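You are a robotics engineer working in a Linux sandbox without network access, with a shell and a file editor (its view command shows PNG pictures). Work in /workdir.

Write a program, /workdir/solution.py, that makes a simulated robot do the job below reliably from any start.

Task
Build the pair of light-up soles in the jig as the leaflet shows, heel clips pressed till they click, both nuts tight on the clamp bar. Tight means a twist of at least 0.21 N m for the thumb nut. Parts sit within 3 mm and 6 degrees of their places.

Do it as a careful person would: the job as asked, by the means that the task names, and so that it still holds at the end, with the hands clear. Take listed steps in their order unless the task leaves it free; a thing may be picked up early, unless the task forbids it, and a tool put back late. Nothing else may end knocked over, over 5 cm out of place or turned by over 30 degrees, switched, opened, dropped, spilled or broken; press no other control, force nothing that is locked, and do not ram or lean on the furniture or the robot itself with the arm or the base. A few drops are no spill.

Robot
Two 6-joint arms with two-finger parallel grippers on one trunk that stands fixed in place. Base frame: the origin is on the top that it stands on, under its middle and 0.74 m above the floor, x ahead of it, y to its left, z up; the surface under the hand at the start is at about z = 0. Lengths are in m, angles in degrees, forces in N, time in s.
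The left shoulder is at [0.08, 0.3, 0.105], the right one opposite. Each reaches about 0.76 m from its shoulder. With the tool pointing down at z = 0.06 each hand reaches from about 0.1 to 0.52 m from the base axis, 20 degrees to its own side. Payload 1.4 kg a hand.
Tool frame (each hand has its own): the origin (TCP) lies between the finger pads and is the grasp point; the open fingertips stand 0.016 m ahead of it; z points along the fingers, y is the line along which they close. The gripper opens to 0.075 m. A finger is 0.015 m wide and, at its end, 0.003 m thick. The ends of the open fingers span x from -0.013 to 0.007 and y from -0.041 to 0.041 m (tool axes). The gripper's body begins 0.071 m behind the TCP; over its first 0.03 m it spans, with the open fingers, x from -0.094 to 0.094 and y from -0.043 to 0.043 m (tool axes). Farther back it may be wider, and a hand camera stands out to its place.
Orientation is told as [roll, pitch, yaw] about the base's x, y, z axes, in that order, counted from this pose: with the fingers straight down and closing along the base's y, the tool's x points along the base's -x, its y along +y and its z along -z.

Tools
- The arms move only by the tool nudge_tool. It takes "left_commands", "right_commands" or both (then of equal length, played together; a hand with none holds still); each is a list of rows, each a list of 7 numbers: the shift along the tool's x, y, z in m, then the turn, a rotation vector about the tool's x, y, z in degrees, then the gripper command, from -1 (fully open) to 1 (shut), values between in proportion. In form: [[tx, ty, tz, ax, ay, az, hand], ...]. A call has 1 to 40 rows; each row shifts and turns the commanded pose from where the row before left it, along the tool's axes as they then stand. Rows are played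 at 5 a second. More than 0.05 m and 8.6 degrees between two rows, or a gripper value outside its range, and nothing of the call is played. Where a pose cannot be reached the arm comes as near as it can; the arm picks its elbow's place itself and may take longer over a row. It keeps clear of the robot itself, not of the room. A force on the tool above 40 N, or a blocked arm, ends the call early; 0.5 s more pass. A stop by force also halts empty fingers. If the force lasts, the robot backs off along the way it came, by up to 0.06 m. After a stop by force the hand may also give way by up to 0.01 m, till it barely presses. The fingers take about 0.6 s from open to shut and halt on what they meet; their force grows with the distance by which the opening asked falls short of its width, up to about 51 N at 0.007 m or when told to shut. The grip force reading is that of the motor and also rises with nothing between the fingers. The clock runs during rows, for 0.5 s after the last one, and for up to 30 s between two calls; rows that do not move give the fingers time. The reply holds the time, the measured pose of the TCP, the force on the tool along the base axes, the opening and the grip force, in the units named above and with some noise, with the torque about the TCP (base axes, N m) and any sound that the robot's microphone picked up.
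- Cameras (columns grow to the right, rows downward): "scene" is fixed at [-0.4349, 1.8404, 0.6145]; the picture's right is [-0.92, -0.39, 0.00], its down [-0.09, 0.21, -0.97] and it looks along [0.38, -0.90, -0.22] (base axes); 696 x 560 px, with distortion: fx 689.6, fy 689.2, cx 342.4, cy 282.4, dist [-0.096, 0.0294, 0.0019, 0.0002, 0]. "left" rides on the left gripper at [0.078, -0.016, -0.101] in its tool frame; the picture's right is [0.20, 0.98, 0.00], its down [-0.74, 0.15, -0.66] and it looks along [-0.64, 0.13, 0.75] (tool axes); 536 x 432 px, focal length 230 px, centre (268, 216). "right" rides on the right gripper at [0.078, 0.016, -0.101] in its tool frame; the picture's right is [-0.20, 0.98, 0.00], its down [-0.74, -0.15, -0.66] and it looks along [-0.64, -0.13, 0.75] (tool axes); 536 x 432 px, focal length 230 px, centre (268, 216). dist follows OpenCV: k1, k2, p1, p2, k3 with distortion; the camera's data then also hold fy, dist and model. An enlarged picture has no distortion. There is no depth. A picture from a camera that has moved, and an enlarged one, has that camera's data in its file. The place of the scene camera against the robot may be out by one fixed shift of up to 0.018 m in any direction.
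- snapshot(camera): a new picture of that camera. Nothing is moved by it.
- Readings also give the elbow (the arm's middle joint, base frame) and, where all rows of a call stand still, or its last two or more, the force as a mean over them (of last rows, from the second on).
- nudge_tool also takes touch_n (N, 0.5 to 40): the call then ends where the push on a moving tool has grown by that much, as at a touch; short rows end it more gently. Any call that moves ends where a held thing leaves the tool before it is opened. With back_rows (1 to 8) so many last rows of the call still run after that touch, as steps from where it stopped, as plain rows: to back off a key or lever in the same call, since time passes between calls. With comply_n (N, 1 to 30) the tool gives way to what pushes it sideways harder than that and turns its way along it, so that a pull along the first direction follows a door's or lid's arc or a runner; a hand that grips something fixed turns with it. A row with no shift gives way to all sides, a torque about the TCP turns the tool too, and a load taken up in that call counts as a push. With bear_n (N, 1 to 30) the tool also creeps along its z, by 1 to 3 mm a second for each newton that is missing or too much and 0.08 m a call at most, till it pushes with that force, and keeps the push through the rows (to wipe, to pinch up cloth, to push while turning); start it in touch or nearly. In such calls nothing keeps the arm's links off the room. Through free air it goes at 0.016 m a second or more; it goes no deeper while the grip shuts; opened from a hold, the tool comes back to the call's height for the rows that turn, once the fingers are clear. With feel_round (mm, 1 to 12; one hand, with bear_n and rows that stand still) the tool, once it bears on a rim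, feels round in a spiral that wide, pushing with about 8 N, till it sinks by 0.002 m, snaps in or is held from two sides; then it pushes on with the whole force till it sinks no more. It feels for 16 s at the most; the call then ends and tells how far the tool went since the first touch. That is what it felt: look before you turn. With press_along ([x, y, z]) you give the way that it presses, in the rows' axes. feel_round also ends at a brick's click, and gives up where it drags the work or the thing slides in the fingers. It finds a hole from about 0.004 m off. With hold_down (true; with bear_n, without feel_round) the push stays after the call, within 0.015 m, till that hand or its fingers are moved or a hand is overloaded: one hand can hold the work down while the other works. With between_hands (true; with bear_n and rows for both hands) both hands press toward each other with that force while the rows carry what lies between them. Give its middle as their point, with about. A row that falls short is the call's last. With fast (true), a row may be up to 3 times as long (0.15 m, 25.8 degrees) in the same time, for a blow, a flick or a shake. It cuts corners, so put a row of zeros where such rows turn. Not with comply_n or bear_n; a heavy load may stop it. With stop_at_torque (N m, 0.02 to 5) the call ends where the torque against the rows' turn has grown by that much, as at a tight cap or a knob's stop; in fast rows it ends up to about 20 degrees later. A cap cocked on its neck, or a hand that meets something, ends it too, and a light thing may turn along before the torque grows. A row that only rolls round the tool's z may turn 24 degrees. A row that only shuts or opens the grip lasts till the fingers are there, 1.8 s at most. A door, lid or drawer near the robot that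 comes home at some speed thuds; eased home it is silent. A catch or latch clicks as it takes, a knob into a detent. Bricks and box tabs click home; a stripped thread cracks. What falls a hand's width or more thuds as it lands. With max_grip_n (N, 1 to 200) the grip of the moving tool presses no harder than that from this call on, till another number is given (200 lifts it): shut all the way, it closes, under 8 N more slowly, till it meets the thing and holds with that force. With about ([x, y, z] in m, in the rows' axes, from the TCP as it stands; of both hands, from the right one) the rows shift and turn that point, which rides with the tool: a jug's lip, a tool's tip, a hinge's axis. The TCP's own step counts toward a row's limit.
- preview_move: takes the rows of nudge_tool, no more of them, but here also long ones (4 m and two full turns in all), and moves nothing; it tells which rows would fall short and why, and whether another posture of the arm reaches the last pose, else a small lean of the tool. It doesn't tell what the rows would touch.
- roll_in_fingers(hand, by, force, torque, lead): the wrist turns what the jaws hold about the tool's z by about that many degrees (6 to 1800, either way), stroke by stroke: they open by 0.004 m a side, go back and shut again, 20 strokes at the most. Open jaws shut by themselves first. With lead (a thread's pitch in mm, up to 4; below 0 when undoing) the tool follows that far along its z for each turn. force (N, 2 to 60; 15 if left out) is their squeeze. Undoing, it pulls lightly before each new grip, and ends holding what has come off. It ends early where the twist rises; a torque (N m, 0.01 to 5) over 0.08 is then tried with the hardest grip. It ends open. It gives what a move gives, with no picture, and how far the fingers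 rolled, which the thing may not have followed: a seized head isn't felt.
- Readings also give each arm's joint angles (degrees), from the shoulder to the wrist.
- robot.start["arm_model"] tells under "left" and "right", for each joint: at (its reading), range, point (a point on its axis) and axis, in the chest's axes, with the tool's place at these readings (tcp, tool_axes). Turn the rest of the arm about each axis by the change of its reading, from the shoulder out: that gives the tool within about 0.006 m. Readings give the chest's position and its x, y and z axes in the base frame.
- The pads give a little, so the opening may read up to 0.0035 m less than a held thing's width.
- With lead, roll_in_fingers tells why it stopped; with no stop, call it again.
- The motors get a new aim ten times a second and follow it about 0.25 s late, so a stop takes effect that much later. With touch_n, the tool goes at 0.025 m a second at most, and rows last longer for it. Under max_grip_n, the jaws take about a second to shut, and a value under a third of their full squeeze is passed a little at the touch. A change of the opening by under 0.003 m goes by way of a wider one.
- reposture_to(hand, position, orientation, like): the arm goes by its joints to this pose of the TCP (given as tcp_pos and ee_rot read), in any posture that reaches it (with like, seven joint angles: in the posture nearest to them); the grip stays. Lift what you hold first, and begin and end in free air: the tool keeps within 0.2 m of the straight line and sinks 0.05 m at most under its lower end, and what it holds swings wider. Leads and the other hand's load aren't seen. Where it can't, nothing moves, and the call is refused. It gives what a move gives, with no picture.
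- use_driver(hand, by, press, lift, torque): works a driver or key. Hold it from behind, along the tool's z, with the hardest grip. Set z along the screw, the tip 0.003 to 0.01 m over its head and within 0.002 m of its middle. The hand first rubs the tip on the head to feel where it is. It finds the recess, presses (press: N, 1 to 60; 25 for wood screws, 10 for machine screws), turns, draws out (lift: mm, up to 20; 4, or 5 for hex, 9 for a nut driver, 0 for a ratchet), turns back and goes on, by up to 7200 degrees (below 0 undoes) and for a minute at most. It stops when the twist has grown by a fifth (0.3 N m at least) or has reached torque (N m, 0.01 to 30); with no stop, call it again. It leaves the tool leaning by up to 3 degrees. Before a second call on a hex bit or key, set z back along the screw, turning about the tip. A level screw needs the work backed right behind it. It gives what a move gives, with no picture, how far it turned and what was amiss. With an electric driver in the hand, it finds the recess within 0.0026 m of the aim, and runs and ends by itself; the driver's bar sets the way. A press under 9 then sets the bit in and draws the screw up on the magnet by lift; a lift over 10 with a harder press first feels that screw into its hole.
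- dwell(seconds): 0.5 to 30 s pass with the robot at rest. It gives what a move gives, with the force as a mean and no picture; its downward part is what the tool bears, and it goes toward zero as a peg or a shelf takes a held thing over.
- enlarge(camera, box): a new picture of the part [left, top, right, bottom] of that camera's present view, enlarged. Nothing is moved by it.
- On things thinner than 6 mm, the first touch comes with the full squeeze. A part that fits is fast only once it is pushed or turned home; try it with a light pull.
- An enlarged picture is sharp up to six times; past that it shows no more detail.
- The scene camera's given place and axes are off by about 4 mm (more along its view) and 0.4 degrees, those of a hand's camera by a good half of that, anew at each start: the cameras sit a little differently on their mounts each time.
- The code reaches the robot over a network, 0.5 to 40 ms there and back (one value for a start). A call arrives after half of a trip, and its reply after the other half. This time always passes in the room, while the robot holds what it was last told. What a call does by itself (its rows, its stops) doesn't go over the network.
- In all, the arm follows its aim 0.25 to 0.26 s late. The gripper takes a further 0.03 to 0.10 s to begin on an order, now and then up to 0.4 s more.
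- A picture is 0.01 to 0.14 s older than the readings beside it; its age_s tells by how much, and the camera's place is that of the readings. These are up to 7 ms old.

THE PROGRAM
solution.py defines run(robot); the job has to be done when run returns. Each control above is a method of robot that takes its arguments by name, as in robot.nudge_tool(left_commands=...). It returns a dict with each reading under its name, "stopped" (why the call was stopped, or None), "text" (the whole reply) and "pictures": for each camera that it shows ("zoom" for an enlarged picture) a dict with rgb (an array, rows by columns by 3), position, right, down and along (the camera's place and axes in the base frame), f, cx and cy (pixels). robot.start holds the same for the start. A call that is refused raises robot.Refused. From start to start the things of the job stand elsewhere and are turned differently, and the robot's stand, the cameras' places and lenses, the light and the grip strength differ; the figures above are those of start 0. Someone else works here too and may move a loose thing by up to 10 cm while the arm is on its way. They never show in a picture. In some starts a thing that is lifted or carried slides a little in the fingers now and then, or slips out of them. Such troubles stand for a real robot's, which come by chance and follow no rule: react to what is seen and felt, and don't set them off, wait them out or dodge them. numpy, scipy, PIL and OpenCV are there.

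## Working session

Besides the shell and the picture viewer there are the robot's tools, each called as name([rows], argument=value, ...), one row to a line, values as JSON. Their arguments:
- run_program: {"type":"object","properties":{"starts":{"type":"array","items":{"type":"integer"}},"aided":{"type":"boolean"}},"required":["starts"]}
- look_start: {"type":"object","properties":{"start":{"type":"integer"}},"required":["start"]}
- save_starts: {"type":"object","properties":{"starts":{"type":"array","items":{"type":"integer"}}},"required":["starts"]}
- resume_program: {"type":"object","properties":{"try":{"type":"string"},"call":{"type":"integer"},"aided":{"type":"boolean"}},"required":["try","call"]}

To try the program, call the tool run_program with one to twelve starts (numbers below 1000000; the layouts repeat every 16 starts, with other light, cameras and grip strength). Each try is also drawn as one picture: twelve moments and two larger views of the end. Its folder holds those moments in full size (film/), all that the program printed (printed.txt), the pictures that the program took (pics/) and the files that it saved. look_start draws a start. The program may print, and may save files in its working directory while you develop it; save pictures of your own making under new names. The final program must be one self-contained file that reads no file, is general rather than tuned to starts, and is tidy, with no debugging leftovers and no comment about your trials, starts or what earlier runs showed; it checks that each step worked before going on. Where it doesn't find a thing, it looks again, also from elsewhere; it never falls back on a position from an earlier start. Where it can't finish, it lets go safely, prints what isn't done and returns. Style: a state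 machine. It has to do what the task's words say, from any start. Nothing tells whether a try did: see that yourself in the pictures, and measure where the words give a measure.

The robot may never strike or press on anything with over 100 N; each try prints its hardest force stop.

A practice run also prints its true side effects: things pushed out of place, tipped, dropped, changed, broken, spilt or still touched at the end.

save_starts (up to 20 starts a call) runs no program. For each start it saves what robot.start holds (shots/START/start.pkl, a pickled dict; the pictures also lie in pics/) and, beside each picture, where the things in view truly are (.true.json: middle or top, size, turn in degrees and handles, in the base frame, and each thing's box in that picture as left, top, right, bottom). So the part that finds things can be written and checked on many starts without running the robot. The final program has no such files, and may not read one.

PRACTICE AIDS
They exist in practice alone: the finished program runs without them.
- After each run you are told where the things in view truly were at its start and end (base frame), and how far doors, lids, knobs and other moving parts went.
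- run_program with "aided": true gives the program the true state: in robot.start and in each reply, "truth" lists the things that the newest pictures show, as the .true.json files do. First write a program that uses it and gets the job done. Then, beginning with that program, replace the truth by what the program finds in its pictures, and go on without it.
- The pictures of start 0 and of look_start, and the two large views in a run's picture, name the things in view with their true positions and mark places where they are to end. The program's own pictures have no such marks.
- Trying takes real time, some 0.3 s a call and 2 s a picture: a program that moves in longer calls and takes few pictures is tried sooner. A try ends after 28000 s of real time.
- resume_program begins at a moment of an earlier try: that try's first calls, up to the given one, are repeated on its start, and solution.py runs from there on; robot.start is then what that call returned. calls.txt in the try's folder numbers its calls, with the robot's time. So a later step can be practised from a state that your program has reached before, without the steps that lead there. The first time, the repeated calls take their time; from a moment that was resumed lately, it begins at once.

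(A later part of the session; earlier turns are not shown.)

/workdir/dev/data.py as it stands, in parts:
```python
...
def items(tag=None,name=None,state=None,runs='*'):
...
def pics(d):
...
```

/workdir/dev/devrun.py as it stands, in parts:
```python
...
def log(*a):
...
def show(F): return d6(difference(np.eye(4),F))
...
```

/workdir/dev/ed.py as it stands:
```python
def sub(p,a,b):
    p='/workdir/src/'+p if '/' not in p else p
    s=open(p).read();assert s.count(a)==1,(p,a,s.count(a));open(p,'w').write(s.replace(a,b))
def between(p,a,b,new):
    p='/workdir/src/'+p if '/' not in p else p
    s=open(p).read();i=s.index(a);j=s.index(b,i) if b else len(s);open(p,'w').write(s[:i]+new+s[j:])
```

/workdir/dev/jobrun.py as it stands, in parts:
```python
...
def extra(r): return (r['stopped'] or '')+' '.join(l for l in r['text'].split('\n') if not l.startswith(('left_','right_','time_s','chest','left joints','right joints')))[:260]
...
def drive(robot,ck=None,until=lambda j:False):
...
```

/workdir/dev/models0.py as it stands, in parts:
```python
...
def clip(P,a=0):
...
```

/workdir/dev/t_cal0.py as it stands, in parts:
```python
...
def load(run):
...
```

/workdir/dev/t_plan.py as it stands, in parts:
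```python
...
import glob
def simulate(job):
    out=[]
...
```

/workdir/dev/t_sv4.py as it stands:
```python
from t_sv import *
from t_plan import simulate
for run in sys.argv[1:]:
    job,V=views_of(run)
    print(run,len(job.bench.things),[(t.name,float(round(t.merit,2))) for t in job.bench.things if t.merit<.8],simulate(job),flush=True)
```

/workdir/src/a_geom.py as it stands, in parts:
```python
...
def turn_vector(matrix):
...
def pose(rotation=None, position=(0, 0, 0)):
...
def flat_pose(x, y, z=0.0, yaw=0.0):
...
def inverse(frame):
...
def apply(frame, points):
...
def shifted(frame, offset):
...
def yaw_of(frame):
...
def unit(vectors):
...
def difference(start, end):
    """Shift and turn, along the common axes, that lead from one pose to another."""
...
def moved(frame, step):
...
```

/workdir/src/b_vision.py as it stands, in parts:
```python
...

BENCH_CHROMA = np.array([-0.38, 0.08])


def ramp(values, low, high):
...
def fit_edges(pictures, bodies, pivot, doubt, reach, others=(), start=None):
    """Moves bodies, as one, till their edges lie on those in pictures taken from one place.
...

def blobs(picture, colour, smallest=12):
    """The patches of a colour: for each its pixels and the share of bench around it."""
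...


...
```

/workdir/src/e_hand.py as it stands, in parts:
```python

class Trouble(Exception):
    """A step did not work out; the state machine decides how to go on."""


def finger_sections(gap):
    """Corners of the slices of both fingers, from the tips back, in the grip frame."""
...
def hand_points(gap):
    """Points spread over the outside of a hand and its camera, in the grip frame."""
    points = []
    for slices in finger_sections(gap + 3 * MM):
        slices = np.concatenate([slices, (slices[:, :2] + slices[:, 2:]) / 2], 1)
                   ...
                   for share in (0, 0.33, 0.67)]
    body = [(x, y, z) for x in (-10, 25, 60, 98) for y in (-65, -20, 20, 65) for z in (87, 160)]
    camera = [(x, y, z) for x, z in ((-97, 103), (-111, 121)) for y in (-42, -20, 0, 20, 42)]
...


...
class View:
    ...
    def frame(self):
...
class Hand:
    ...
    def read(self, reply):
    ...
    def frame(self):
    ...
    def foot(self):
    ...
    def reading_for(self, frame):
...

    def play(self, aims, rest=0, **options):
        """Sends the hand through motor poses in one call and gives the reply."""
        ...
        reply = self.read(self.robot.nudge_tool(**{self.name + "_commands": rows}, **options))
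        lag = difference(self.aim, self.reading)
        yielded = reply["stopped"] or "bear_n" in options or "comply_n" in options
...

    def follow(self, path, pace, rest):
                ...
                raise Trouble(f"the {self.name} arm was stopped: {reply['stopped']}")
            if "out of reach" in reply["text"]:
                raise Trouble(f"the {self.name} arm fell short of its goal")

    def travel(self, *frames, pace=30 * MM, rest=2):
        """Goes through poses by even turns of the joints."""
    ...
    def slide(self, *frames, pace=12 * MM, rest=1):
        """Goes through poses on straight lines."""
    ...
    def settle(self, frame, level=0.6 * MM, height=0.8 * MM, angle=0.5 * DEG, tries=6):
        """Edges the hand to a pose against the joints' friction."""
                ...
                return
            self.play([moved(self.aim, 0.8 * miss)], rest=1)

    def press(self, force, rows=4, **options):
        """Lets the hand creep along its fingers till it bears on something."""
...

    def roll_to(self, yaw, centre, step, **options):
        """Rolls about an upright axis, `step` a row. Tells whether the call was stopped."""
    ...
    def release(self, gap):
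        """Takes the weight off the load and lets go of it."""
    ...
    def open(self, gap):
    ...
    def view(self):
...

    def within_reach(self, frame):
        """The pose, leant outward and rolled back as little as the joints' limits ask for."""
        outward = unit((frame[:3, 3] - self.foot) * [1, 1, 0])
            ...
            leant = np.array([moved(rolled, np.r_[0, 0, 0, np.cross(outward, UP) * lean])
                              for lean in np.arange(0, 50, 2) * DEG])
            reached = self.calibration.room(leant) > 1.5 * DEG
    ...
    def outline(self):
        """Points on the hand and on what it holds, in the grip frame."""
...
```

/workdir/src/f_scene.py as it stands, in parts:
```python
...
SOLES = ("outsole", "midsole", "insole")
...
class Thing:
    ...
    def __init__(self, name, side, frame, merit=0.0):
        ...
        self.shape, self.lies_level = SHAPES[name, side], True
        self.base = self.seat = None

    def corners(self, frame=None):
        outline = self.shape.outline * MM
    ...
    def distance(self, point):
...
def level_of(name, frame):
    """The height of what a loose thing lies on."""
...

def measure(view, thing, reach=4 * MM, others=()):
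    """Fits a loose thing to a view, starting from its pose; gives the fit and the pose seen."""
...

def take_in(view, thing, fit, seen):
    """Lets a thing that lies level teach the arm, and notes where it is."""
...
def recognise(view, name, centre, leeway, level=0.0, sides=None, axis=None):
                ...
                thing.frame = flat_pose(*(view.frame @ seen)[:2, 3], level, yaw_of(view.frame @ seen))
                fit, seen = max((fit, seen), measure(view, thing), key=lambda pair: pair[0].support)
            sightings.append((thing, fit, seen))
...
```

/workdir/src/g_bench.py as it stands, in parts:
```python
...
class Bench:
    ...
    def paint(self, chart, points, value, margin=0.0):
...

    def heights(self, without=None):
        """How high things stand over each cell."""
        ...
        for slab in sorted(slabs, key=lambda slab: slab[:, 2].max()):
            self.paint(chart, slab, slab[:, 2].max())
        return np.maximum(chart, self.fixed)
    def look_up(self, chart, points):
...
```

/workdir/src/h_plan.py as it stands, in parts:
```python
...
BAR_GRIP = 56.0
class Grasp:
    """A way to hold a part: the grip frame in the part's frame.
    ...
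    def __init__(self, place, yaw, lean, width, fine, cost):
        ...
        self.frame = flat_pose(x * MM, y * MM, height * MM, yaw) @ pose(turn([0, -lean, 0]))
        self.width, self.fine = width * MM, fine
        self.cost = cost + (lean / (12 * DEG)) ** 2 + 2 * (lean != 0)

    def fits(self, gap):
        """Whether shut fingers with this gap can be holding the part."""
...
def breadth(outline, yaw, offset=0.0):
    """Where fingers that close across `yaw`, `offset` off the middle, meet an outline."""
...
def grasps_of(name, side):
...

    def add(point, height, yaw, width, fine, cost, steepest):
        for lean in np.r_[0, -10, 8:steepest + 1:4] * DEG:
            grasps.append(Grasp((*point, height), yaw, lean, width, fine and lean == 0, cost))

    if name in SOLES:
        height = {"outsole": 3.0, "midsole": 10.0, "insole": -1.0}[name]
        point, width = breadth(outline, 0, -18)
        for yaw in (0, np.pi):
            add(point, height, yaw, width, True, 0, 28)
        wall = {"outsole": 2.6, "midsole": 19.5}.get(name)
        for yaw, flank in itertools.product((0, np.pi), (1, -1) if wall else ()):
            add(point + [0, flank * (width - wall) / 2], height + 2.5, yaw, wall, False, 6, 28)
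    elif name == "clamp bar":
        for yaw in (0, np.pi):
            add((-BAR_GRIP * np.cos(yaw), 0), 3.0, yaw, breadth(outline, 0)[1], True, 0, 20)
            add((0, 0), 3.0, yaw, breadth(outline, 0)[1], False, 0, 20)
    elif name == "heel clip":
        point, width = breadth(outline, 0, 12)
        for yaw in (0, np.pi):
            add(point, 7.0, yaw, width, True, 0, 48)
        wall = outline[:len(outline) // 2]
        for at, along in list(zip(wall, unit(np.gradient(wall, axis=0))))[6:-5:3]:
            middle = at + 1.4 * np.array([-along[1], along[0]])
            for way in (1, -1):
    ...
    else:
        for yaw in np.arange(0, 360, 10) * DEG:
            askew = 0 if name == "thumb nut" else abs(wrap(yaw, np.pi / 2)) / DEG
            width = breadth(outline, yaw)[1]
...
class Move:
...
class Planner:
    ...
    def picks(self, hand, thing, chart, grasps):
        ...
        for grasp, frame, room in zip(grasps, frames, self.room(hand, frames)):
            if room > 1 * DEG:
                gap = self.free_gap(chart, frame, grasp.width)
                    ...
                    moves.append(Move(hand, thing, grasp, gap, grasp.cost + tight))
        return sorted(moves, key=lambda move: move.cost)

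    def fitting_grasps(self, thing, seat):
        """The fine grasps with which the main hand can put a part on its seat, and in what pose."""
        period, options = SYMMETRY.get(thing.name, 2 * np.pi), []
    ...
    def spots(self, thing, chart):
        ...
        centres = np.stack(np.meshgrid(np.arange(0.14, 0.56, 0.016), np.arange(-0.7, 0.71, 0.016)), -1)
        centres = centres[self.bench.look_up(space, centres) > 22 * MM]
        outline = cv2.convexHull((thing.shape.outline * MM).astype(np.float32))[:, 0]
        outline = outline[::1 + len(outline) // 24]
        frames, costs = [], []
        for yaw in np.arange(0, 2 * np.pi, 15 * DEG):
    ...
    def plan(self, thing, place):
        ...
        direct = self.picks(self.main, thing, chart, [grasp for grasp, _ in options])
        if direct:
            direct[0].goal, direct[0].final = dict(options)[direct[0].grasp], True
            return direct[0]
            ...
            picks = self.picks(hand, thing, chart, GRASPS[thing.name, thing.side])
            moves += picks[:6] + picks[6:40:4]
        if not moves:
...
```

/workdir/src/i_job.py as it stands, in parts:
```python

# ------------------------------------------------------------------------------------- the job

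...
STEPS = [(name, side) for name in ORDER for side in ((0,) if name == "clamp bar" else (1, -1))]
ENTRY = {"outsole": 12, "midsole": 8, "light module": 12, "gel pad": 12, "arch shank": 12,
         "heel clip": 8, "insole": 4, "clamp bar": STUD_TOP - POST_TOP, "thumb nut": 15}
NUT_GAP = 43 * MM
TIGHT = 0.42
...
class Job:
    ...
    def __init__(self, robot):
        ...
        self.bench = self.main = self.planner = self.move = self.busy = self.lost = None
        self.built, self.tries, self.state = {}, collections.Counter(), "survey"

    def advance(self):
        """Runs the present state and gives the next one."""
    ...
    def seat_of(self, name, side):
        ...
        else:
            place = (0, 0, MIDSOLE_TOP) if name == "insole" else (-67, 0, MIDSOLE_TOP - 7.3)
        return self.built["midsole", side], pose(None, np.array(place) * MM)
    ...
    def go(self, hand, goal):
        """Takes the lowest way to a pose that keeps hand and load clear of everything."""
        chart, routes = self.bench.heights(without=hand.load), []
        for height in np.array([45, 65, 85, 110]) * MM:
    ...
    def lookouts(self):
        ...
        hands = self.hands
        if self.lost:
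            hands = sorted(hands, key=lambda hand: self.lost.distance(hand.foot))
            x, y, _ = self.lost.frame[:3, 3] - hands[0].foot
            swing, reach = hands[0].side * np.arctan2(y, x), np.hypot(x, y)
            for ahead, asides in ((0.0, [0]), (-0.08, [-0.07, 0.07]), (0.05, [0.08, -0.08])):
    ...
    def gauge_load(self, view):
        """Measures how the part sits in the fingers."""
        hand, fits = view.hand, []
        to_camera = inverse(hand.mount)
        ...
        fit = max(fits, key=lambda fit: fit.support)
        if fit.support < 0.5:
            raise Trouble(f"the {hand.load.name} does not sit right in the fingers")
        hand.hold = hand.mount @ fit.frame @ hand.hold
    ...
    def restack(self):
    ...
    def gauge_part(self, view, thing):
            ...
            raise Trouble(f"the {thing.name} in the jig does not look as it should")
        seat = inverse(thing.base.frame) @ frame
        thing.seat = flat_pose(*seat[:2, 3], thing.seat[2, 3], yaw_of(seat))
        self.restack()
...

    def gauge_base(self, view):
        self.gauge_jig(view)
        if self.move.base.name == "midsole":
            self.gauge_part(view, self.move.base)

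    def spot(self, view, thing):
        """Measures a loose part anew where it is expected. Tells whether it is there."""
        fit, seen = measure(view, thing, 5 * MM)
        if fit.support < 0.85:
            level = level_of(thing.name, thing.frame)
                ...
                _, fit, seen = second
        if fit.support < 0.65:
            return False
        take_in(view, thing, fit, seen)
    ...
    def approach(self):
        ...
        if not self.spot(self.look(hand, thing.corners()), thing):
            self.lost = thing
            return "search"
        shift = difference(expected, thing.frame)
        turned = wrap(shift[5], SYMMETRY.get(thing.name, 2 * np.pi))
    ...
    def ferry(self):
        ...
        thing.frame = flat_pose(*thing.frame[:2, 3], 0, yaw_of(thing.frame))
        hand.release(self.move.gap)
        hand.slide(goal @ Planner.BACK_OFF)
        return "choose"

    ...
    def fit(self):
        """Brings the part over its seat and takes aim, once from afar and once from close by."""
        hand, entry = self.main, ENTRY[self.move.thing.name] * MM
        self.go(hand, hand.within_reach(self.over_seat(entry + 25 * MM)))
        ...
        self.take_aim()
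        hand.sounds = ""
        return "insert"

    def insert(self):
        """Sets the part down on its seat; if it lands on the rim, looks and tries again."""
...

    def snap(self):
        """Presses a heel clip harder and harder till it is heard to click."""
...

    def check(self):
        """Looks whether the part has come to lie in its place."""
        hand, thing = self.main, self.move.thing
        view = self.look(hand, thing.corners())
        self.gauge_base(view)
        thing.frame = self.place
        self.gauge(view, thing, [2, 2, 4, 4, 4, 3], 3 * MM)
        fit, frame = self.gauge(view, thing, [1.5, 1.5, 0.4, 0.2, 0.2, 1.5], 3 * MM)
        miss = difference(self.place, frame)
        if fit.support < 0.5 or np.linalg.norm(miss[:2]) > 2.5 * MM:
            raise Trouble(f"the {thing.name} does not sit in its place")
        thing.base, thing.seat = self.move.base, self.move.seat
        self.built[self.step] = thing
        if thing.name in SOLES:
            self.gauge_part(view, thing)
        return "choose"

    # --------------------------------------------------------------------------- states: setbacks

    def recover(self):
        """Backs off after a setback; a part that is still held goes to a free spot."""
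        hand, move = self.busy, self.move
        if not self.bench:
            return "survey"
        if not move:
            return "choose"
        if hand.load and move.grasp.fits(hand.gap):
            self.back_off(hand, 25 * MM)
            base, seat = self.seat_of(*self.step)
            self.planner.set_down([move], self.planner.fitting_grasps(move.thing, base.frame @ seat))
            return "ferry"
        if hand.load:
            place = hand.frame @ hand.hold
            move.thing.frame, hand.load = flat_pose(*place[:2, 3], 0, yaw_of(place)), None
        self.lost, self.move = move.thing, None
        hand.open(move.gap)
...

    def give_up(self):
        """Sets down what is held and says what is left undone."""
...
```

```bash
cd /workdir; head -12 runs/026_start41/log.txt | cut -c1-600; cat > /tmp/v.py <<'E'
import sys;sys.path.insert(0,'/workdir/dev')
from ev import *
for d in items('spot','heel clip'):
    tc=inverse(d['camera']);s=tc@d['frame'];sh=SHAPES[d['key']]
    out=[]
    for zd in (4,1.5):
        doubt=[10*MM,10*MM,zd*MM,1.5*DEG,1.5*DEG,8*DEG]
        f=fit_edges(pics(d),[(sh,s)],s,doubt,5*MM);out.append(f'{f.support:.2f} {d6(f.step)[:3]}')
    F=[fit_edges(pics(d),[(sh,s)],s,doubt,2*MM,start=[x*MM,y*MM,0,0,0,0]) for x in (0,-3,3) for y in (0,-3,3)]
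    f=max(F,key=lambda f:f.support);out.append(f'{f.support:.2f} {d6(f.step)[:3]}')
    print(d['id'],' | '.join(o.ljust(26) for o in out))
E
python /tmp/v.py
```

```text
0 0.005 -30 left hand would fall short: row 13, 14, 15, 16, 17, 18 (row 13: the arm would meet the robot's body; short by 0.005 m and 0.0 degrees; no clear posture reaches the last pose from here; it does with the tool turned by [18.0, 21.0, -11.0] degrees about the base axes)
0 0.005 -15 left hand would fall short: row 10, 11, 12, 13, 14, 15, 16, 17, 18 (row 10: the arm would meet the robot's body; short by 0.01 m and 0.0 degrees; no clear posture reaches the last pose from here)
0 0.005 0 left hand would fall short: row 6, 7, 8, 9, 10, 11, 12, 13, 14, 15, 16, 17, 18 (row 6: the arm would meet the robot's body; short by 0.004 m and 0.0 degrees; no clear posture reaches the last pose from here)
0 0.005 15 left hand would fall short: row 3, 4, 5, 6, 7, 8, 9, 10, 11, 12, 13, 14, 15, 16, 17, 18 (row 3: the arm would meet the robot's body; short by 0.011 m and 0.0 degrees; no clear posture reaches the last pose from here)
0 0.06 -30 left hand would fall short: row 1, 2, 15, 16, 17, 18 (row 1: joint 4 at its end (1 is at the shoulder); short by 0.033 m and 14.0 degrees; no clear posture reaches the last pose from here)
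0 0.06 -15 left hand would fall short: row 13, 14, 15, 16, 17, 18 (row 13: the arm would meet the robot's body; short by 0.007 m and 0.0 degrees; no clear posture reaches the last pose from here)
0 0.06 0 left hand would fall short: row 10, 11, 12, 13, 14, 15, 16, 17, 18 (row 10: the arm would meet the robot's body; short by 0.011 m and 0.0 degrees; no clear posture reaches the last pose from here)
0 0.06 15 left hand would fall short: row 5, 6, 7, 8, 9, 10, 11, 12, 13, 14, 15, 16, 17, 18 (row 5: the arm would meet the robot's body; short by 0.006 m and 0.0 degrees; no clear posture reaches the last pose from here)
0 0.11 -30 left hand would fall short: row 1, 2, 3, 4, 5, 6, 7, 8, 9, 10, 11, 12, 13, 14, 15, 16, 17, 18 (row 1: joint 4 at its end (1 is at the shoulder); short by 0.043 m and 20.0 degrees; no clear posture reaches the last pose from here)
0 0.11 -15 left hand would fall short: row 1, 13, 14, 15, 16, 17, 18 (row 1: joint 4 at its end (1 is at the shoulder); short by 0.018 m and 4.0 degrees; no clear posture reaches the last pose from here)
0 0.11 0 left hand would fall short: row 15, 16, 17, 18 (row 15: the arm would meet the robot's body; short by 0.004 m and 0.0 degrees; no clear posture reaches the last pose from here)
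0 0.11 15 left hand would fall short: row 13, 14, 15, 16, 17, 18 (row 13: the arm would meet the robot's body; short by 0.011 m and 0.0 degrees; no clear posture reaches the last pose from here)
35@466 0.98 [-0.18  2.38 -1.49]   | 0.98 [-0.1   2.46 -1.35]   | 0.98 [-0.11  2.45 -1.37]  
35@480 0.92 [-1.18  1.02 -0.71]   | 0.92 [-1.2   1.02 -0.66]   | 0.93 [-1.2   1.03 -0.67]  
35@504 0.87 [ 1.04 -0.69 -2.14]   | 0.87 [ 1.01 -0.67 -2.03]   | 0.87 [ 1.01 -0.67 -2.03]  
37@462 0.99 [ 0.06  2.71 -2.62]   | 0.98 [ 0.01  2.65 -2.57]   | 0.99 [ 0.01  2.65 -2.57]  
37@482 0.59 [-3.84  0.22 -5.74]   | 0.92 [-6.46 -1.47 -0.58]   | 0.52 [-5.41 -2.19  0.61]  
37@512 0.70 [-5.4  -0.91 -7.62]   | 0.72 [-0.11  0.58 -1.  ]   | 0.99 [-2.96 -1.14 -0.83]  
37@517 0.72 [-5.73 -1.83 -7.04]   | 0.72 [-0.65 -0.32 -0.69]   | 0.99 [-3.4  -1.98 -0.38]  
37@522 0.70 [-6.   -1.34 -7.39]   | 0.71 [-0.83  0.2  -0.77]   | 0.99 [-3.59 -1.45 -0.46]  
37@527 0.71 [-5.73 -1.4  -7.46]   | 0.73 [-0.47  0.28 -0.66]   | 0.99 [-3.4  -1.5  -0.59]  
37@532 0.67 [-5.48 -1.76 -7.4 ]   | 0.73 [-0.3  -0.14 -0.66]   | 0.99 [-3.15 -1.87 -0.49]  
37@537 0.70 [-5.92 -1.7  -7.4 ]   | 0.71 [-0.82 -0.24 -0.91]   | 0.99 [-3.51 -1.88 -0.55]  
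37@542 0.68 [-6.31 -1.23 -7.43]   | 0.72 [-0.99  0.41 -0.65]   | 0.99 [-3.9  -1.37 -0.57]  
37@547 0.68 [-5.5  -1.34 -7.38]   | 0.72 [-0.23  0.32 -0.56]   | 0.99 [-3.15 -1.45 -0.49]  
42@508 0.97 [-1.32 -0.12 -0.75]   | 0.98 [-1.3  -0.07 -0.67]   | 0.97 [-1.3  -0.08 -0.69]  
42@523 0.96 [-1.32 -2.   -0.32]   | 0.96 [-1.32 -2.   -0.29]   | 0.96 [-1.32 -2.   -0.31]  
42@550 0.94 [-1.37  0.3  -1.45]   | 0.95 [-1.4   0.35 -1.35]   | 0.94 [-1.39  0.35 -1.33]  
42@570 0.97 [-3.32  2.35 -0.42]   | 0.97 [-3.32  2.35 -0.4 ]   | 0.98 [-3.31  2.34 -0.41]  
43@517 0.97 [ 2.97  0.92 -0.08]   | 0.97 [ 2.97  0.92 -0.08]   | 0.97 [ 2.97  0.92 -0.08]  
43@536 0.31 [-2.92  4.89 -3.81]   | 0.25 [-2.7   4.29 -1.3 ]   | 0.30 [-3.72  5.3  -1.42]  
43@539 0.95 [-0.44 -0.62 -0.7 ]   | 0.95 [-0.45 -0.63 -0.67]   | 0.95 [-0.46 -0.62 -0.67]  
43@570 0.95 [0.8  0.18 0.28]      | 0.95 [0.8  0.19 0.25]      | 0.94 [0.8  0.19 0.25]     
43@592 0.31 [ 1.44 -1.62 -0.4 ]   | 0.32 [ 1.44 -1.61 -0.26]   | 0.35 [ 2.91 -2.89  0.6 ]  
54@503 0.99 [ 1.42  1.29 -1.2 ]   | 0.99 [ 1.39  1.25 -1.16]   | 1.00 [ 1.4   1.29 -1.18]  
54@522 0.93 [ 1.25  1.63 -0.52]   | 0.93 [ 1.25  1.63 -0.51]   | 0.93 [ 1.25  1.63 -0.51]  
54@550 0.63 [-5.38 -3.26 -6.16]   | 0.61 [-0.18 -1.99 -0.07]   | 1.00 [-2.73 -3.53  0.31]  
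54@555 0.62 [-6.19 -3.51 -6.08]   | 0.59 [-0.97 -2.17  0.02]   | 1.00 [-3.57 -3.69  0.34]  
54@560 0.58 [-6.3  -3.47 -5.91]   | 0.57 [-1.21 -2.23  0.02]   | 0.99 [-3.67 -3.63  0.5 ]  
54@565 0.65 [-6.08 -3.6  -6.47]   | 0.64 [-0.83 -2.25 -0.33]   | 1.00 [-3.42 -3.74  0.06]  
54@570 0.61 [-5.8  -3.75 -6.25]   | 0.63 [-0.63 -2.33 -0.03]   | 0.99 [-3.22 -3.86  0.38]  
54@575 0.62 [-6.53 -3.1  -6.42]   | 0.60 [-1.26 -1.75 -0.25]   | 1.00 [-3.91 -3.28  0.13]  
54@580 0.64 [-6.17 -3.17 -6.41]   | 0.62 [-0.91 -1.79 -0.17]   | 1.00 [-3.51 -3.28  0.24]  
54@585 0.59 [-6.19 -3.05 -6.2 ]   | 0.63 [-0.99 -1.74 -0.09]   | 1.00 [-3.53 -3.26  0.32]  
```

```bash
cd /workdir; cat > /tmp/e1.py <<'E'
import sys;sys.path.insert(0,'/workdir/dev')
from ed import *
# ---- vision
sub('b_vision.py','''def blobs(picture''','''def fit_with_care(pictures, bodies, pivot, doubt, reach, others=(), shifts=NEARBY):
    """As `fit_edges`, but a poor fit is tried again from some shifted poses."""
    best = fit_edges(pictures, bodies, pivot, doubt, reach, others)
    for x, y in shifts:
        if best.support > 0.92:
            break
        start = [x * MM, y * MM, 0, 0, 0, 0]
        fit = fit_edges(pictures, bodies, pivot, doubt, 2 * MM, others, start)
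        best = fit if fit.support > best.support + 0.02 else best
    return best


def blobs(picture''')
sub('b_vision.py','''BENCH_CHROMA = np.array([-0.38, 0.08])
''','''BENCH_CHROMA = np.array([-0.38, 0.08])
NEARBY = tuple(itertools.product((0, 3, -3), repeat=2))
''')
between('f_scene.py','def measure(','def take_in','''def measure(view, thing, reach, shifts=()):
    """Fits a loose thing to a view, starting from its pose; gives the fit and the pose seen."""
    tilt = np.clip(2 * np.sqrt(view.hand.calibration.spread[3, 3]), 1.5 * DEG, 4 * DEG)
    tilt = tilt if thing.lies_level else 10 * DEG
    start = inverse(view.camera) @ thing.frame
    doubt = [10 * MM, 10 * MM, 0.15 * tilt - 2 * MM, tilt, tilt, 8 * DEG]
    fit = fit_with_care(view.pictures, [(thing.shape, start)], start, doubt, reach, shifts=shifts)
    return fit, view.hand.mount @ fit.frame


''')
sub('f_scene.py','measure(view, thing), key','measure(view, thing, 4 * MM), key')
sub('f_scene.py','''        self.base = self.seat = None
''','''        self.base = self.seat = None
        self.failures = collections.Counter()
''')
# ---- hand
between('e_hand.py','    points = []\n    for slices in finger_sections(gap + 3','    body = [','''    points, shares = [], np.linspace(0, 1, 8)[:, None, None]
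    for slices in finger_sections(gap + 3 * MM):
        for low, high in zip(slices, slices[1:]):
            for corners in np.linspace(low, high, 3, endpoint=False):
                points += list(corners[:2] + shares * (corners[2:] - corners[:2]))
''')
between('e_hand.py','''            if "out of reach" in reply["text"]:
                raise''','    def travel','''        miss = difference(path[-1], self.reading)
        if np.linalg.norm(miss[:3]) > 15 * MM or np.linalg.norm(miss[3:]) > 7 * DEG:
            raise Trouble(f"the {self.name} arm did not get to its goal")

''')
between('e_hand.py','    def play(','        lag = diff','''    def rows_to(self, aims):
        """The rows of a call that leads through some motor poses."""
        rows, grip = [], np.clip(1 - 2 * self.opening / WIDE_OPEN, -1, 1)
        for before, aim in zip([self.aim] + aims, aims):
            step = GRIP @ inverse(before) @ aim @ inverse(GRIP)
            rows.append([float(value) for value in (*step[:3, 3], *turn_vector(step) / DEG, grip)])
        return {self.name + "_commands": rows}

    def play(self, aims, rest=0, **options):
        """Sends the hand through motor poses in one call and gives the reply."""
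        reply = self.read(self.robot.nudge_tool(**self.rows_to(aims + aims[-1:] * rest), **options))
        self.aim = aims[-1]
''')
sub('e_hand.py','''            self.play([moved(self.aim, 0.8 * miss)], rest=1)
''','''            self.play([moved(self.aim, 0.8 * miss.clip(-ONE_STEP, ONE_STEP))], rest=1)
''')
sub('e_hand.py','''class Trouble(Exception):''','''ONE_STEP = np.repeat([8 * MM, 4 * DEG], 3)


class Trouble(Exception):''')
sub('e_hand.py','''    def within_reach(self, frame):
        """The pose, leant outward and rolled back as little as the joints' limits ask for."""''','''    def clears_itself(self, frame):
        """Whether the hand can come down to a pose without meeting its own arm."""
        if np.linalg.norm((frame @ [0, 0, 0.13, 1])[:2] - self.foot[:2]) > 0.19:
            return True
        outside = shifted(frame, unit((frame[:3, 3] - self.foot) * [1, 1, 0]) * 0.1)
        frames = [outside, frame @ flat_pose(0, 0, 45 * MM), shifted(frame, -3 * MM * frame[:3, 0]), frame]
        rows = self.rows_to([self.reading_for(frame) for frame in frames])
        return "robot's body" not in self.robot.preview_move(**rows)["text"]

    def within_reach(self, frame):
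        """The pose, leant and rolled back as little as the joints' limits ask for."""''')
sub('e_hand.py','for lean in np.arange(0, 50, 2) * DEG])','for lean in sorted(np.arange(-20, 50, 2) * DEG, key=abs)])')
# ---- bench
sub('g_bench.py','def heights(self, without=None):','def heights(self, without=None, margin=0.0):')
sub('g_bench.py','self.paint(chart, slab, slab[:, 2].max())','self.paint(chart, slab, slab[:, 2].max(), margin)')
# ---- plan
between('h_plan.py','    def add(point, height','    elif name == "clamp bar"','''    def add(point, height, yaw, width, fine, cost, steepest):
        for lean in np.r_[0, -10, -20, -28, 8:steepest + 1:4] * DEG:
            grasps.append(Grasp((*point, height), yaw, lean, width, fine and lean == 0, cost))

    def add_pinches(loop, wall, height, cost, steepest):
        for at, along in loop:
            middle = at + wall / 2 * np.array([-along[1], along[0]])
            for way in (1, -1):
                add(middle, height, np.arctan2(*way * along[::-1]), wall, False, cost, steepest)

    tangents = list(zip(outline, unit(np.gradient(outline, axis=0))))
    if name in SOLES:
        height = {"outsole": 3.0, "midsole": 10.0, "insole": -1.0}[name]
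        for offset, yaw in itertools.product((-18, -52, 5), (0, np.pi)):
            point, width = breadth(outline, 0, offset)
            add(point, height, yaw, width, offset == -18, 4 * (offset != -18), 28)
        point, width = breadth(outline, 0, -18)
        wall = {"outsole": 2.6, "midsole": 19.5}.get(name)
        for yaw, flank in itertools.product((0, np.pi), (1, -1) if wall else ()):
            add(point + [0, flank * (width - wall) / 2], height + 2.5, yaw, wall, False, 6, 28)
        if name == "outsole":
            add_pinches(tangents[1::22], wall, height + 2.5, 9, 12)
''')
between('h_plan.py','        wall = outline[:len(outline) // 2]','    else:\n        for yaw in np.arange(0, 360','''        add_pinches(tangents[6:len(outline) // 2 - 5:3], 2.8, 11.0, 3, 48)
''')
sub('h_plan.py','''            add((0, 0), 3.0, yaw, breadth(outline, 0)[1], False, 0, 20)
''','''            for offset in (0, BAR_GRIP * np.cos(yaw), 90, -90):
                add((offset, 0), 3.0, yaw, breadth(outline, 0)[1], False, abs(offset) / 15, 20)
''')
between('h_plan.py','            if room > 1 * DEG:','        return sorted(moves','''            gap = self.free_gap(chart, frame, grasp.width) if room > 1 * DEG else None
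            if gap:
                tight = max(0, 16 - (gap - grasp.width) / MM) / 2 + max(0, 4 - room / DEG)
                cost = grasp.cost + tight + 6 * thing.failures[hand.name, grasp.label]
                moves.append(Move(hand, thing, grasp, gap, cost))
        moves = sorted(moves, key=lambda move: move.cost)
        able = (move for move in moves if hand.clears_itself(thing.frame @ move.grasp.frame))
        return list(itertools.islice(able, 40))
''')
sub('h_plan.py','''        return sorted(moves, key=lambda move: move.cost)

    def fitting''','''
    def fitting''')
sub('h_plan.py','''        self.width, self.fine = width * MM, fine
''','''        self.width, self.fine, self.label = width * MM, fine, (x, y, yaw)
''')
sub('h_plan.py','''        centres = centres[self.bench.look_up(space, centres) > 22 * MM]
''','''        centres = centres[self.bench.look_up(space, centres) > 22 * MM]
        for hand in self.hands:
            centres = centres[np.linalg.norm(centres - hand.foot[:2], axis=1) > 0.2]
''')
sub('h_plan.py','''        if direct:
            direct''','''        if direct and thing.failures[self.main.name, direct[0].grasp.label] < 2:
            direct''')
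sub('h_plan.py','picks[6:40:4]','picks[6::4]')
# ---- job
sub('i_job.py','chart, routes = self.bench.heights(without=hand.load), []','chart, routes = self.bench.heights(hand.load, margin=12 * MM), []')
between('i_job.py','        hand, fits = view.hand, []','        if fit.support < 0.5:','''        hand, to_camera = view.hand, inverse(view.hand.mount)
        fit = fit_with_care(view.pictures, [(hand.load.shape, to_camera @ hand.hold)], to_camera,
                            [5 * MM, 1 * MM, 1.2 * MM, 1 * DEG, 4 * DEG, 2 * DEG], 3 * MM,
                            shifts=[(slid, 0) for slid in (0, 3, -3, 6, -6, 9, -9)])
''')
sub('i_job.py','''        if fit.support < 0.5:
            raise Trouble(f"the {hand.load''','''        if fit.support < 0.65:
            raise Trouble(f"the {hand.load''')
sub('i_job.py','''        if self.move.base.name == "midsole":
''','''        if self.move.base.name == "midsole" and self.move.thing.name != "insole":
''')
sub('i_job.py','''measure(view, thing, 5 * MM)
        if fit.support < 0.85:''','''measure(view, thing, 5 * MM, NEARBY)
        if fit.support < 0.9:''')
sub('i_job.py','''        if fit.support < 0.65:
            return False''','''        if fit.support < 0.75:
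            return False''')
sub('i_job.py','''            self.lost = thing
            return "search"
        shift''','''            thing.failures[hand.name, grasp.label] += 1
            self.lost = thing
            return "search"
        shift''')
sub('i_job.py','''                if self.lost:
                    self.bench.things.remove(self.lost)
                self.bench.add(max(found, key=lambda thing: thing.merit + 0.05 * thing.lies_level))
''','''                best = max(found, key=lambda thing: thing.merit + 0.05 * thing.lies_level)
                if self.lost:
                    self.bench.things.remove(self.lost)
                    if best.distance(self.lost.frame[:3, 3]) < 10 * MM:
                        best.failures = self.lost.failures
                self.bench.add(best)
''')
sub('i_job.py','''        hand.release(self.move.gap)
        hand.slide(goal @ Planner.BACK_OFF)
''','''        thing.lies_level = True
        thing.failures.clear()
        hand.release(self.move.gap)
        hand.slide(goal @ Planner.BACK_OFF)
''')
sub('i_job.py','else (-67, 0, MIDSOLE_TOP - 7.3)','else (-66.2, -0.45 * side, MIDSOLE_TOP - 7.3)')
E
python /tmp/e1.py; grep -n "snap\|click" runs/024_start35/log.txt | cut -c1-220 | head; grep -h "bear_n': \(8\|13\|18\)" runs/024_*/log.txt | cut -c1-200 | head -20
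```

```text
329:   [494] r {'bear_n': 4} rel [ 0.28  0.84 -0.99  0.39 -0.14  0.01] F [1.1 0.3 3.7] T -0.02 gap 65.1 heard: snap
330:== snap ('heel clip', 1) [494] t=728 
358:   [526] r {'bear_n': 4} rel [ 1.15  0.57 -0.96  0.18 -0.56  0.14] F [0.4 0.  4. ] T -0.01 gap 65.4 heard: snap
359:== snap ('heel clip', -1) [526] t=771 
   [495] r {'bear_n': 8} rel [ 0.14  0.98 -1.47  0.49 -0.04  0.01] F [ 0.8 -1.4  8.4] T -0.02 gap 65.1 
   [527] r {'bear_n': 8} rel [ 0.96  0.66 -1.36  0.18 -0.56  0.14] F [ 0.9 -0.3  7.3] T -0.03 gap 65.4 
   [502] l {'bear_n': 8} rel [ 0.68  0.24 -0.93 -0.04 -0.65 -0.11] F [ 0.5 -0.9  9.4] T 0.02 gap 65.1 
   [541] r {'bear_n': 8} rel [ 0.52  0.05 -1.14  0.14 -0.03 -0.01] F [ 0.9 -0.1  7.5] T -0.03 gap 65.2 
   [597] r {'bear_n': 8} rel [ 0.82  0.24 -1.31  0.26 -0.51 -0.32] F [0.9 0.1 7.8] T -0.03 gap 65.4 
   [560] l {'bear_n': 8} rel [ 0.93 -0.37 -1.64 -0.12 -0.18 -0.  ] F [ 1.  -0.2  8.2] T -0.02 gap 65.1 
   [616] l {'bear_n': 8} rel [ 0.99  0.47 -1.42 -0.2  -0.38 -0.05] F [ 1.6 -0.1  7.9] T -0.02 gap 65.4 
   [540] l {'bear_n': 8} rel [-0.23 -0.02 -0.71 -0.07 -0.65  0.11] F [ 0.7 -0.6  7.9] T 0.0 gap 65.1 
```

```bash
cd /workdir; cat > /tmp/e1.py <<'E'
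import sys;sys.path.insert(0,'/workdir/dev')
from ed import *
sub('e_hand.py','''    def roll_to(self''','''    def wiggle(self, radius, sway, force):
        """Bears on something and circles once, so that a part on a rim finds its way in."""
        angles = np.pi + np.arange(9) * np.pi / 4
        steps = [[radius * np.cos(a), radius * np.sin(a), 0, 0, 0, sway * np.sin(2 * a)] for a in angles]
        self.play([moved(self.aim, step) for step in steps] + [self.aim], bear_n=force)

    def roll_to(self''')
between('i_job.py','ENTRY = {','NUT_GAP','''# Heights over a part's seat (mm): where it meets the rim, and under which it has gone in.
ENTRY = {"outsole": (12, 1.5), "midsole": (8, 1.2), "light module": (12, 8.8), "gel pad": (12, 8.8),
         "arch shank": (12, 8.8), "heel clip": (8, 4), "insole": (4, 2),
         "clamp bar": (STUD_TOP - POST_TOP, 2), "thumb nut": (15, 11)}
''')
sub('i_job.py','hand, entry = self.main, ENTRY[self.move.thing.name] * MM','hand, entry = self.main, ENTRY[self.move.thing.name][0] * MM')
between('i_job.py','    def insert(self):','    def snap(self):','''    def is_in(self):
        height = difference(self.over_seat(0), self.main.frame)[2]
        return height < ENTRY[self.move.thing.name][1] * MM

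    def insert(self):
        """Sets the part down on its seat; if it stays on the rim, lifts it and aims anew."""
        hand, name = self.main, self.move.thing.name
        entry = ENTRY[name][0] * MM
        for _ in range(6):
            hand.settle(self.over_seat(entry + 2 * MM), 0.4 * MM, 1.2 * MM, 0.3 * DEG)
            hand.press(4)
            for radius in (2 * MM, 3 * MM):
                if not self.is_in():
                    hand.wiggle(radius, SWAY.get(name, 2) * DEG, 4)
                    hand.press(4)
            if self.is_in():
                return {"heel clip": "snap", "thumb nut": "screw"}.get(name, "let_go")
            rise = difference(hand.frame, self.over_seat(entry + 4 * MM))[2]
            hand.slide(shifted(hand.frame, rise * UP), pace=4 * MM)
            hand.settle(self.over_seat(entry + 3 * MM), 0.6 * MM, 1.5 * MM, 0.3 * DEG, tries=3)
            self.take_aim()
        raise Trouble(f"the {name} does not go in")

''')
sub('i_job.py','NUT_GAP = ','''SWAY = {"outsole": 1, "midsole": 1, "insole": 1, "clamp bar": 0.7}
NUT_GAP = ''')
between('i_job.py','    def check(self):','    # ------------------------------------------------------------------'+'--------- states: setbacks','''    def check(self):
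        """Looks whether the part has come to lie in its place."""
        hand, thing = self.main, self.move.thing
        view = self.look(hand, thing.corners())
        self.gauge_base(view)
        thing.frame = self.place
        self.gauge(view, thing, [2, 2, 4, 4, 4, 3], 3 * MM)
        fit, frame = self.gauge(view, thing, [1.5, 1.5, 0.4, 0.2, 0.2, 1.5], 3 * MM)
        miss = difference(self.place, frame)
        if fit.support < SUPPORT.get(thing.name, 0.8) or np.linalg.norm(miss[:2]) > 2.2 * MM:
            if self.tamped:
                raise Trouble(f"the {thing.name} does not sit in its place")
            return "tamp"
        thing.base, thing.seat, thing.lies_level = self.move.base, self.move.seat, False
        self.built[self.step] = thing
        if thing.name in SOLES:
            self.note_seat(thing, frame)
        return "choose"

    def tamp(self):
        """Presses a part that stands proud home with the shut fingertips."""
        hand, thing = self.main, self.move.thing
        self.tamped, hand.opening = True, 4 * MM
        above = hand.frame
        point = apply(self.place, np.array(TAMP_AT.get(thing.name, (0, 0, 12))) * MM)
        goal = pose(self.over_seat(0)[:3, :3], point + 14 * MM * UP)
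        hand.slide(shifted(goal, 12 * MM * UP), goal, pace=6 * MM)
        hand.settle(goal, 1 * MM, 2 * MM, tries=2)
        hand.press(5)
        hand.wiggle(2 * MM, 0, 5)
        hand.opening = self.move.gap
        hand.slide(goal, above, rest=2)
        return "check"

''')
sub('i_job.py','NUT_GAP = ','''SUPPORT = {"outsole": 0.9, "midsole": 0.9, "arch shank": 0.55, "thumb nut": 0.5}
TAMP_AT = {"outsole": (0, 0, 3), "midsole": (14, 0, 20), "insole": (10, 0, 4)}
NUT_GAP = ''')
between('i_job.py','''        seat = inverse(thing.base.frame) @ frame
''','    def gauge_base','''        self.note_seat(thing, frame)

    def note_seat(self, thing, frame):
        seat = inverse(thing.base.frame) @ frame
        thing.seat = flat_pose(*seat[:2, 3], thing.seat[2, 3], yaw_of(seat))
        self.restack()

''')
sub('i_job.py','''        hand.sounds = ""
        return "insert"''','''        hand.sounds, self.tamped = "", hand.load.name in ("heel clip", "clamp bar", "thumb nut")
        return "insert"''')
sub('i_job.py','''        self.built, self.tries, self.state = {}, collections.Counter(), "survey"
''','''        self.built, self.tries, self.state = {}, collections.Counter(), "survey"
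        self.tamped = False
''')
between('i_job.py','''        if hand.load and move.grasp.fits(hand.gap):''','    def give_up','''        move.thing.failures[hand.name, move.grasp.label] += 1
        if hand.load and move.grasp.fits(hand.gap):
            self.back_off(hand, 25 * MM)
            base, seat = self.seat_of(*self.step)
            self.planner.set_down([move], self.planner.fitting_grasps(move.thing, base.frame @ seat))
            return "ferry"
        if hand.load:
            place = hand.frame @ hand.hold
            move.thing.frame = flat_pose(*place[:2, 3], 0, yaw_of(place))
            self.lost, hand.load = move.thing, None
        move.thing.lies_level &= move.thing.frame[2, 3] == level_of(move.thing.name, move.thing.frame)
        self.move = None
        hand.open(move.gap)
        self.back_off(hand, 30 * MM)
        return "choose"

''')
E
python /tmp/e1.py; cat > dev/x_seat.py <<'E'
from jobrun import *
def experiment(job):
    robot=job.robot;VERB[0]=0
    hand=job.main;name=job.move.thing.name;entry=ENTRY[name][0]*MM
    z=lambda: show(inverse(job.place)@hand.frame@hand.hold)
    for off in ([1.5,0],[-1.5,0.5],[0,1.5],[1.2,-1.2]):
        for method in ('feel','s2','s3'):
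            hand.settle(shifted(job.over_seat(entry+2*MM),job.place[:3,:3]@np.r_[off,0]*MM),.4*MM,1.2*MM,.3*DEG)
            t0=robot.t;hand.press(4);a=z();txt=''
            if a[2]>1.2:
                if method=='feel': r=hand.play([hand.aim]*3,bear_n=5,feel_round=3);txt=extra(r)
                else: hand.wiggle(int(method[1])*MM,1*DEG,4)
            b=z();hand.press(4);c=z()
            log('RES',name,off,method,a[:3],b[:3],c[:3],f'{robot.t-t0:.0f}s',txt)
            hand.slide(shifted(hand.frame,(entry+4*MM-c[2]*MM)*UP),pace=3*MM,rest=2)
            if method!='s2': job.take_aim()
    VERB[0]=1
o=Job.insert;DONE=[]
def ins(job):
    if job.step==('midsole',1) and not DONE:
        DONE.append(1);experiment(job)
    return o(job)
Job.insert=ins
E
cat > solution.py <<'E'
import sys
sys.path.insert(0,'/workdir/dev')
from x_seat import *
base.TIGHT=0.9
base.MOST_TRIES=10
def run(robot):
    drive(robot)
E
sed -i 's/^def simulate(job):/Hand.clears_itself=lambda h,f: np.linalg.norm((f@[0,0,.13,1])[:2]-h.foot[:2])>.16\ndef simulate(job):/' dev/t_plan.py
time python dev/t_sv4.py 023_start41 023_start42 023_start43 023_start44 023_start45 > /tmp/o1 2>&1 & python dev/t_sv4.py 023_start46 023_start47 023_start48 023_start51 023_start54; wait; cat /tmp/o1
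```

```text
023_start46 18 [] out:r out:l>r mid:l8>r mid:r mod:l>r mod:r12>r pad:r pad:l>r sha:l>r sha:r cli:l>rg8 cli:r>rg8 ins:l10>r ins:r bar:r nut:r nut:r
023_start47 18 [] out:r out:r mid:l>r mid:r mod:r mod:l>r pad:l>r pad:r sha:l>r sha:r cli:r8>rg8 cli:l>rg8 ins:l10>r ins:r bar:r nut:l>r nut:r
023_start48 18 [('insole', 0.78)] out:r out:r mid:l>r mid:r mod:l8>r mod:r10>r pad:l>r pad:r8>r sha:l>r sha:r cli:r>rg8 cli:l10>rg8 ins:l>r ins:r bar:r nut:l>r nut:r
023_start51 18 [] out:r out:r mid:r mid:r mod:l>r mod:r pad:l16>r pad:r sha:l>r sha:r cli:l>rg8 cli:rg8 ins:l10>r ins:r bar:r nut:l>r nut:r
023_start54 18 [] out:l out:l mid:l>l mid:l mod:l28>l mod:r>l pad:l12>l pad:r>l sha:l sha:l cli:l28>lg8 cli:r>lg8 ins:l ins:r>l bar:l nut:l nut:r>l
023_start41 18 [] out:r>r out:r mid:r>r mid:r mod:r mod:l>r pad:l10>r pad:r sha:l>r sha:r cli:l>rg8 cli:r>rg8 ins:l>r ins:r bar:r nut:l40>r nut:r
023_start42 18 [] out:r out:r mid:l>r mid:r mod:l10>r mod:r20>r pad:l>r pad:r sha:l>r sha:r cli:l>rg8 cli:r>rg8 ins:l>r ins:r bar:r nut:l>r nut:r
023_start43 18 [] out:l out:l mid:l mid:l mod:l mod:l40>l pad:l pad:l20>l sha:l sha:l cli:l28>lg8 cli:r>lg8 ins:l>l ins:r>l bar:l nut:l nut:r20>l
023_start44 18 [('light module', 0.77)] out:r out:r mid:l>r mid:r mod:l8>r mod:r16>r pad:l>r pad:r sha:l>r sha:r cli:l10>rg8 cli:rg8 ins:l>r ins:r bar:r nut:r nut:l>r
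023_start45 18 [] out:r out:r mid:r>r mid:r mod:r mod:r pad:l>r pad:r sha:r sha:r cli:l>rg8 cli:r12>g8rg8 ins:l>r ins:r bar:r nut:l>r nut:r
real	8m12.695s
user	7m37.222s
sys	0m2.863s
```

```bash
cd /workdir; rm -rf bak/src3; cp -r src bak/src3
```

```text
(no output)
```

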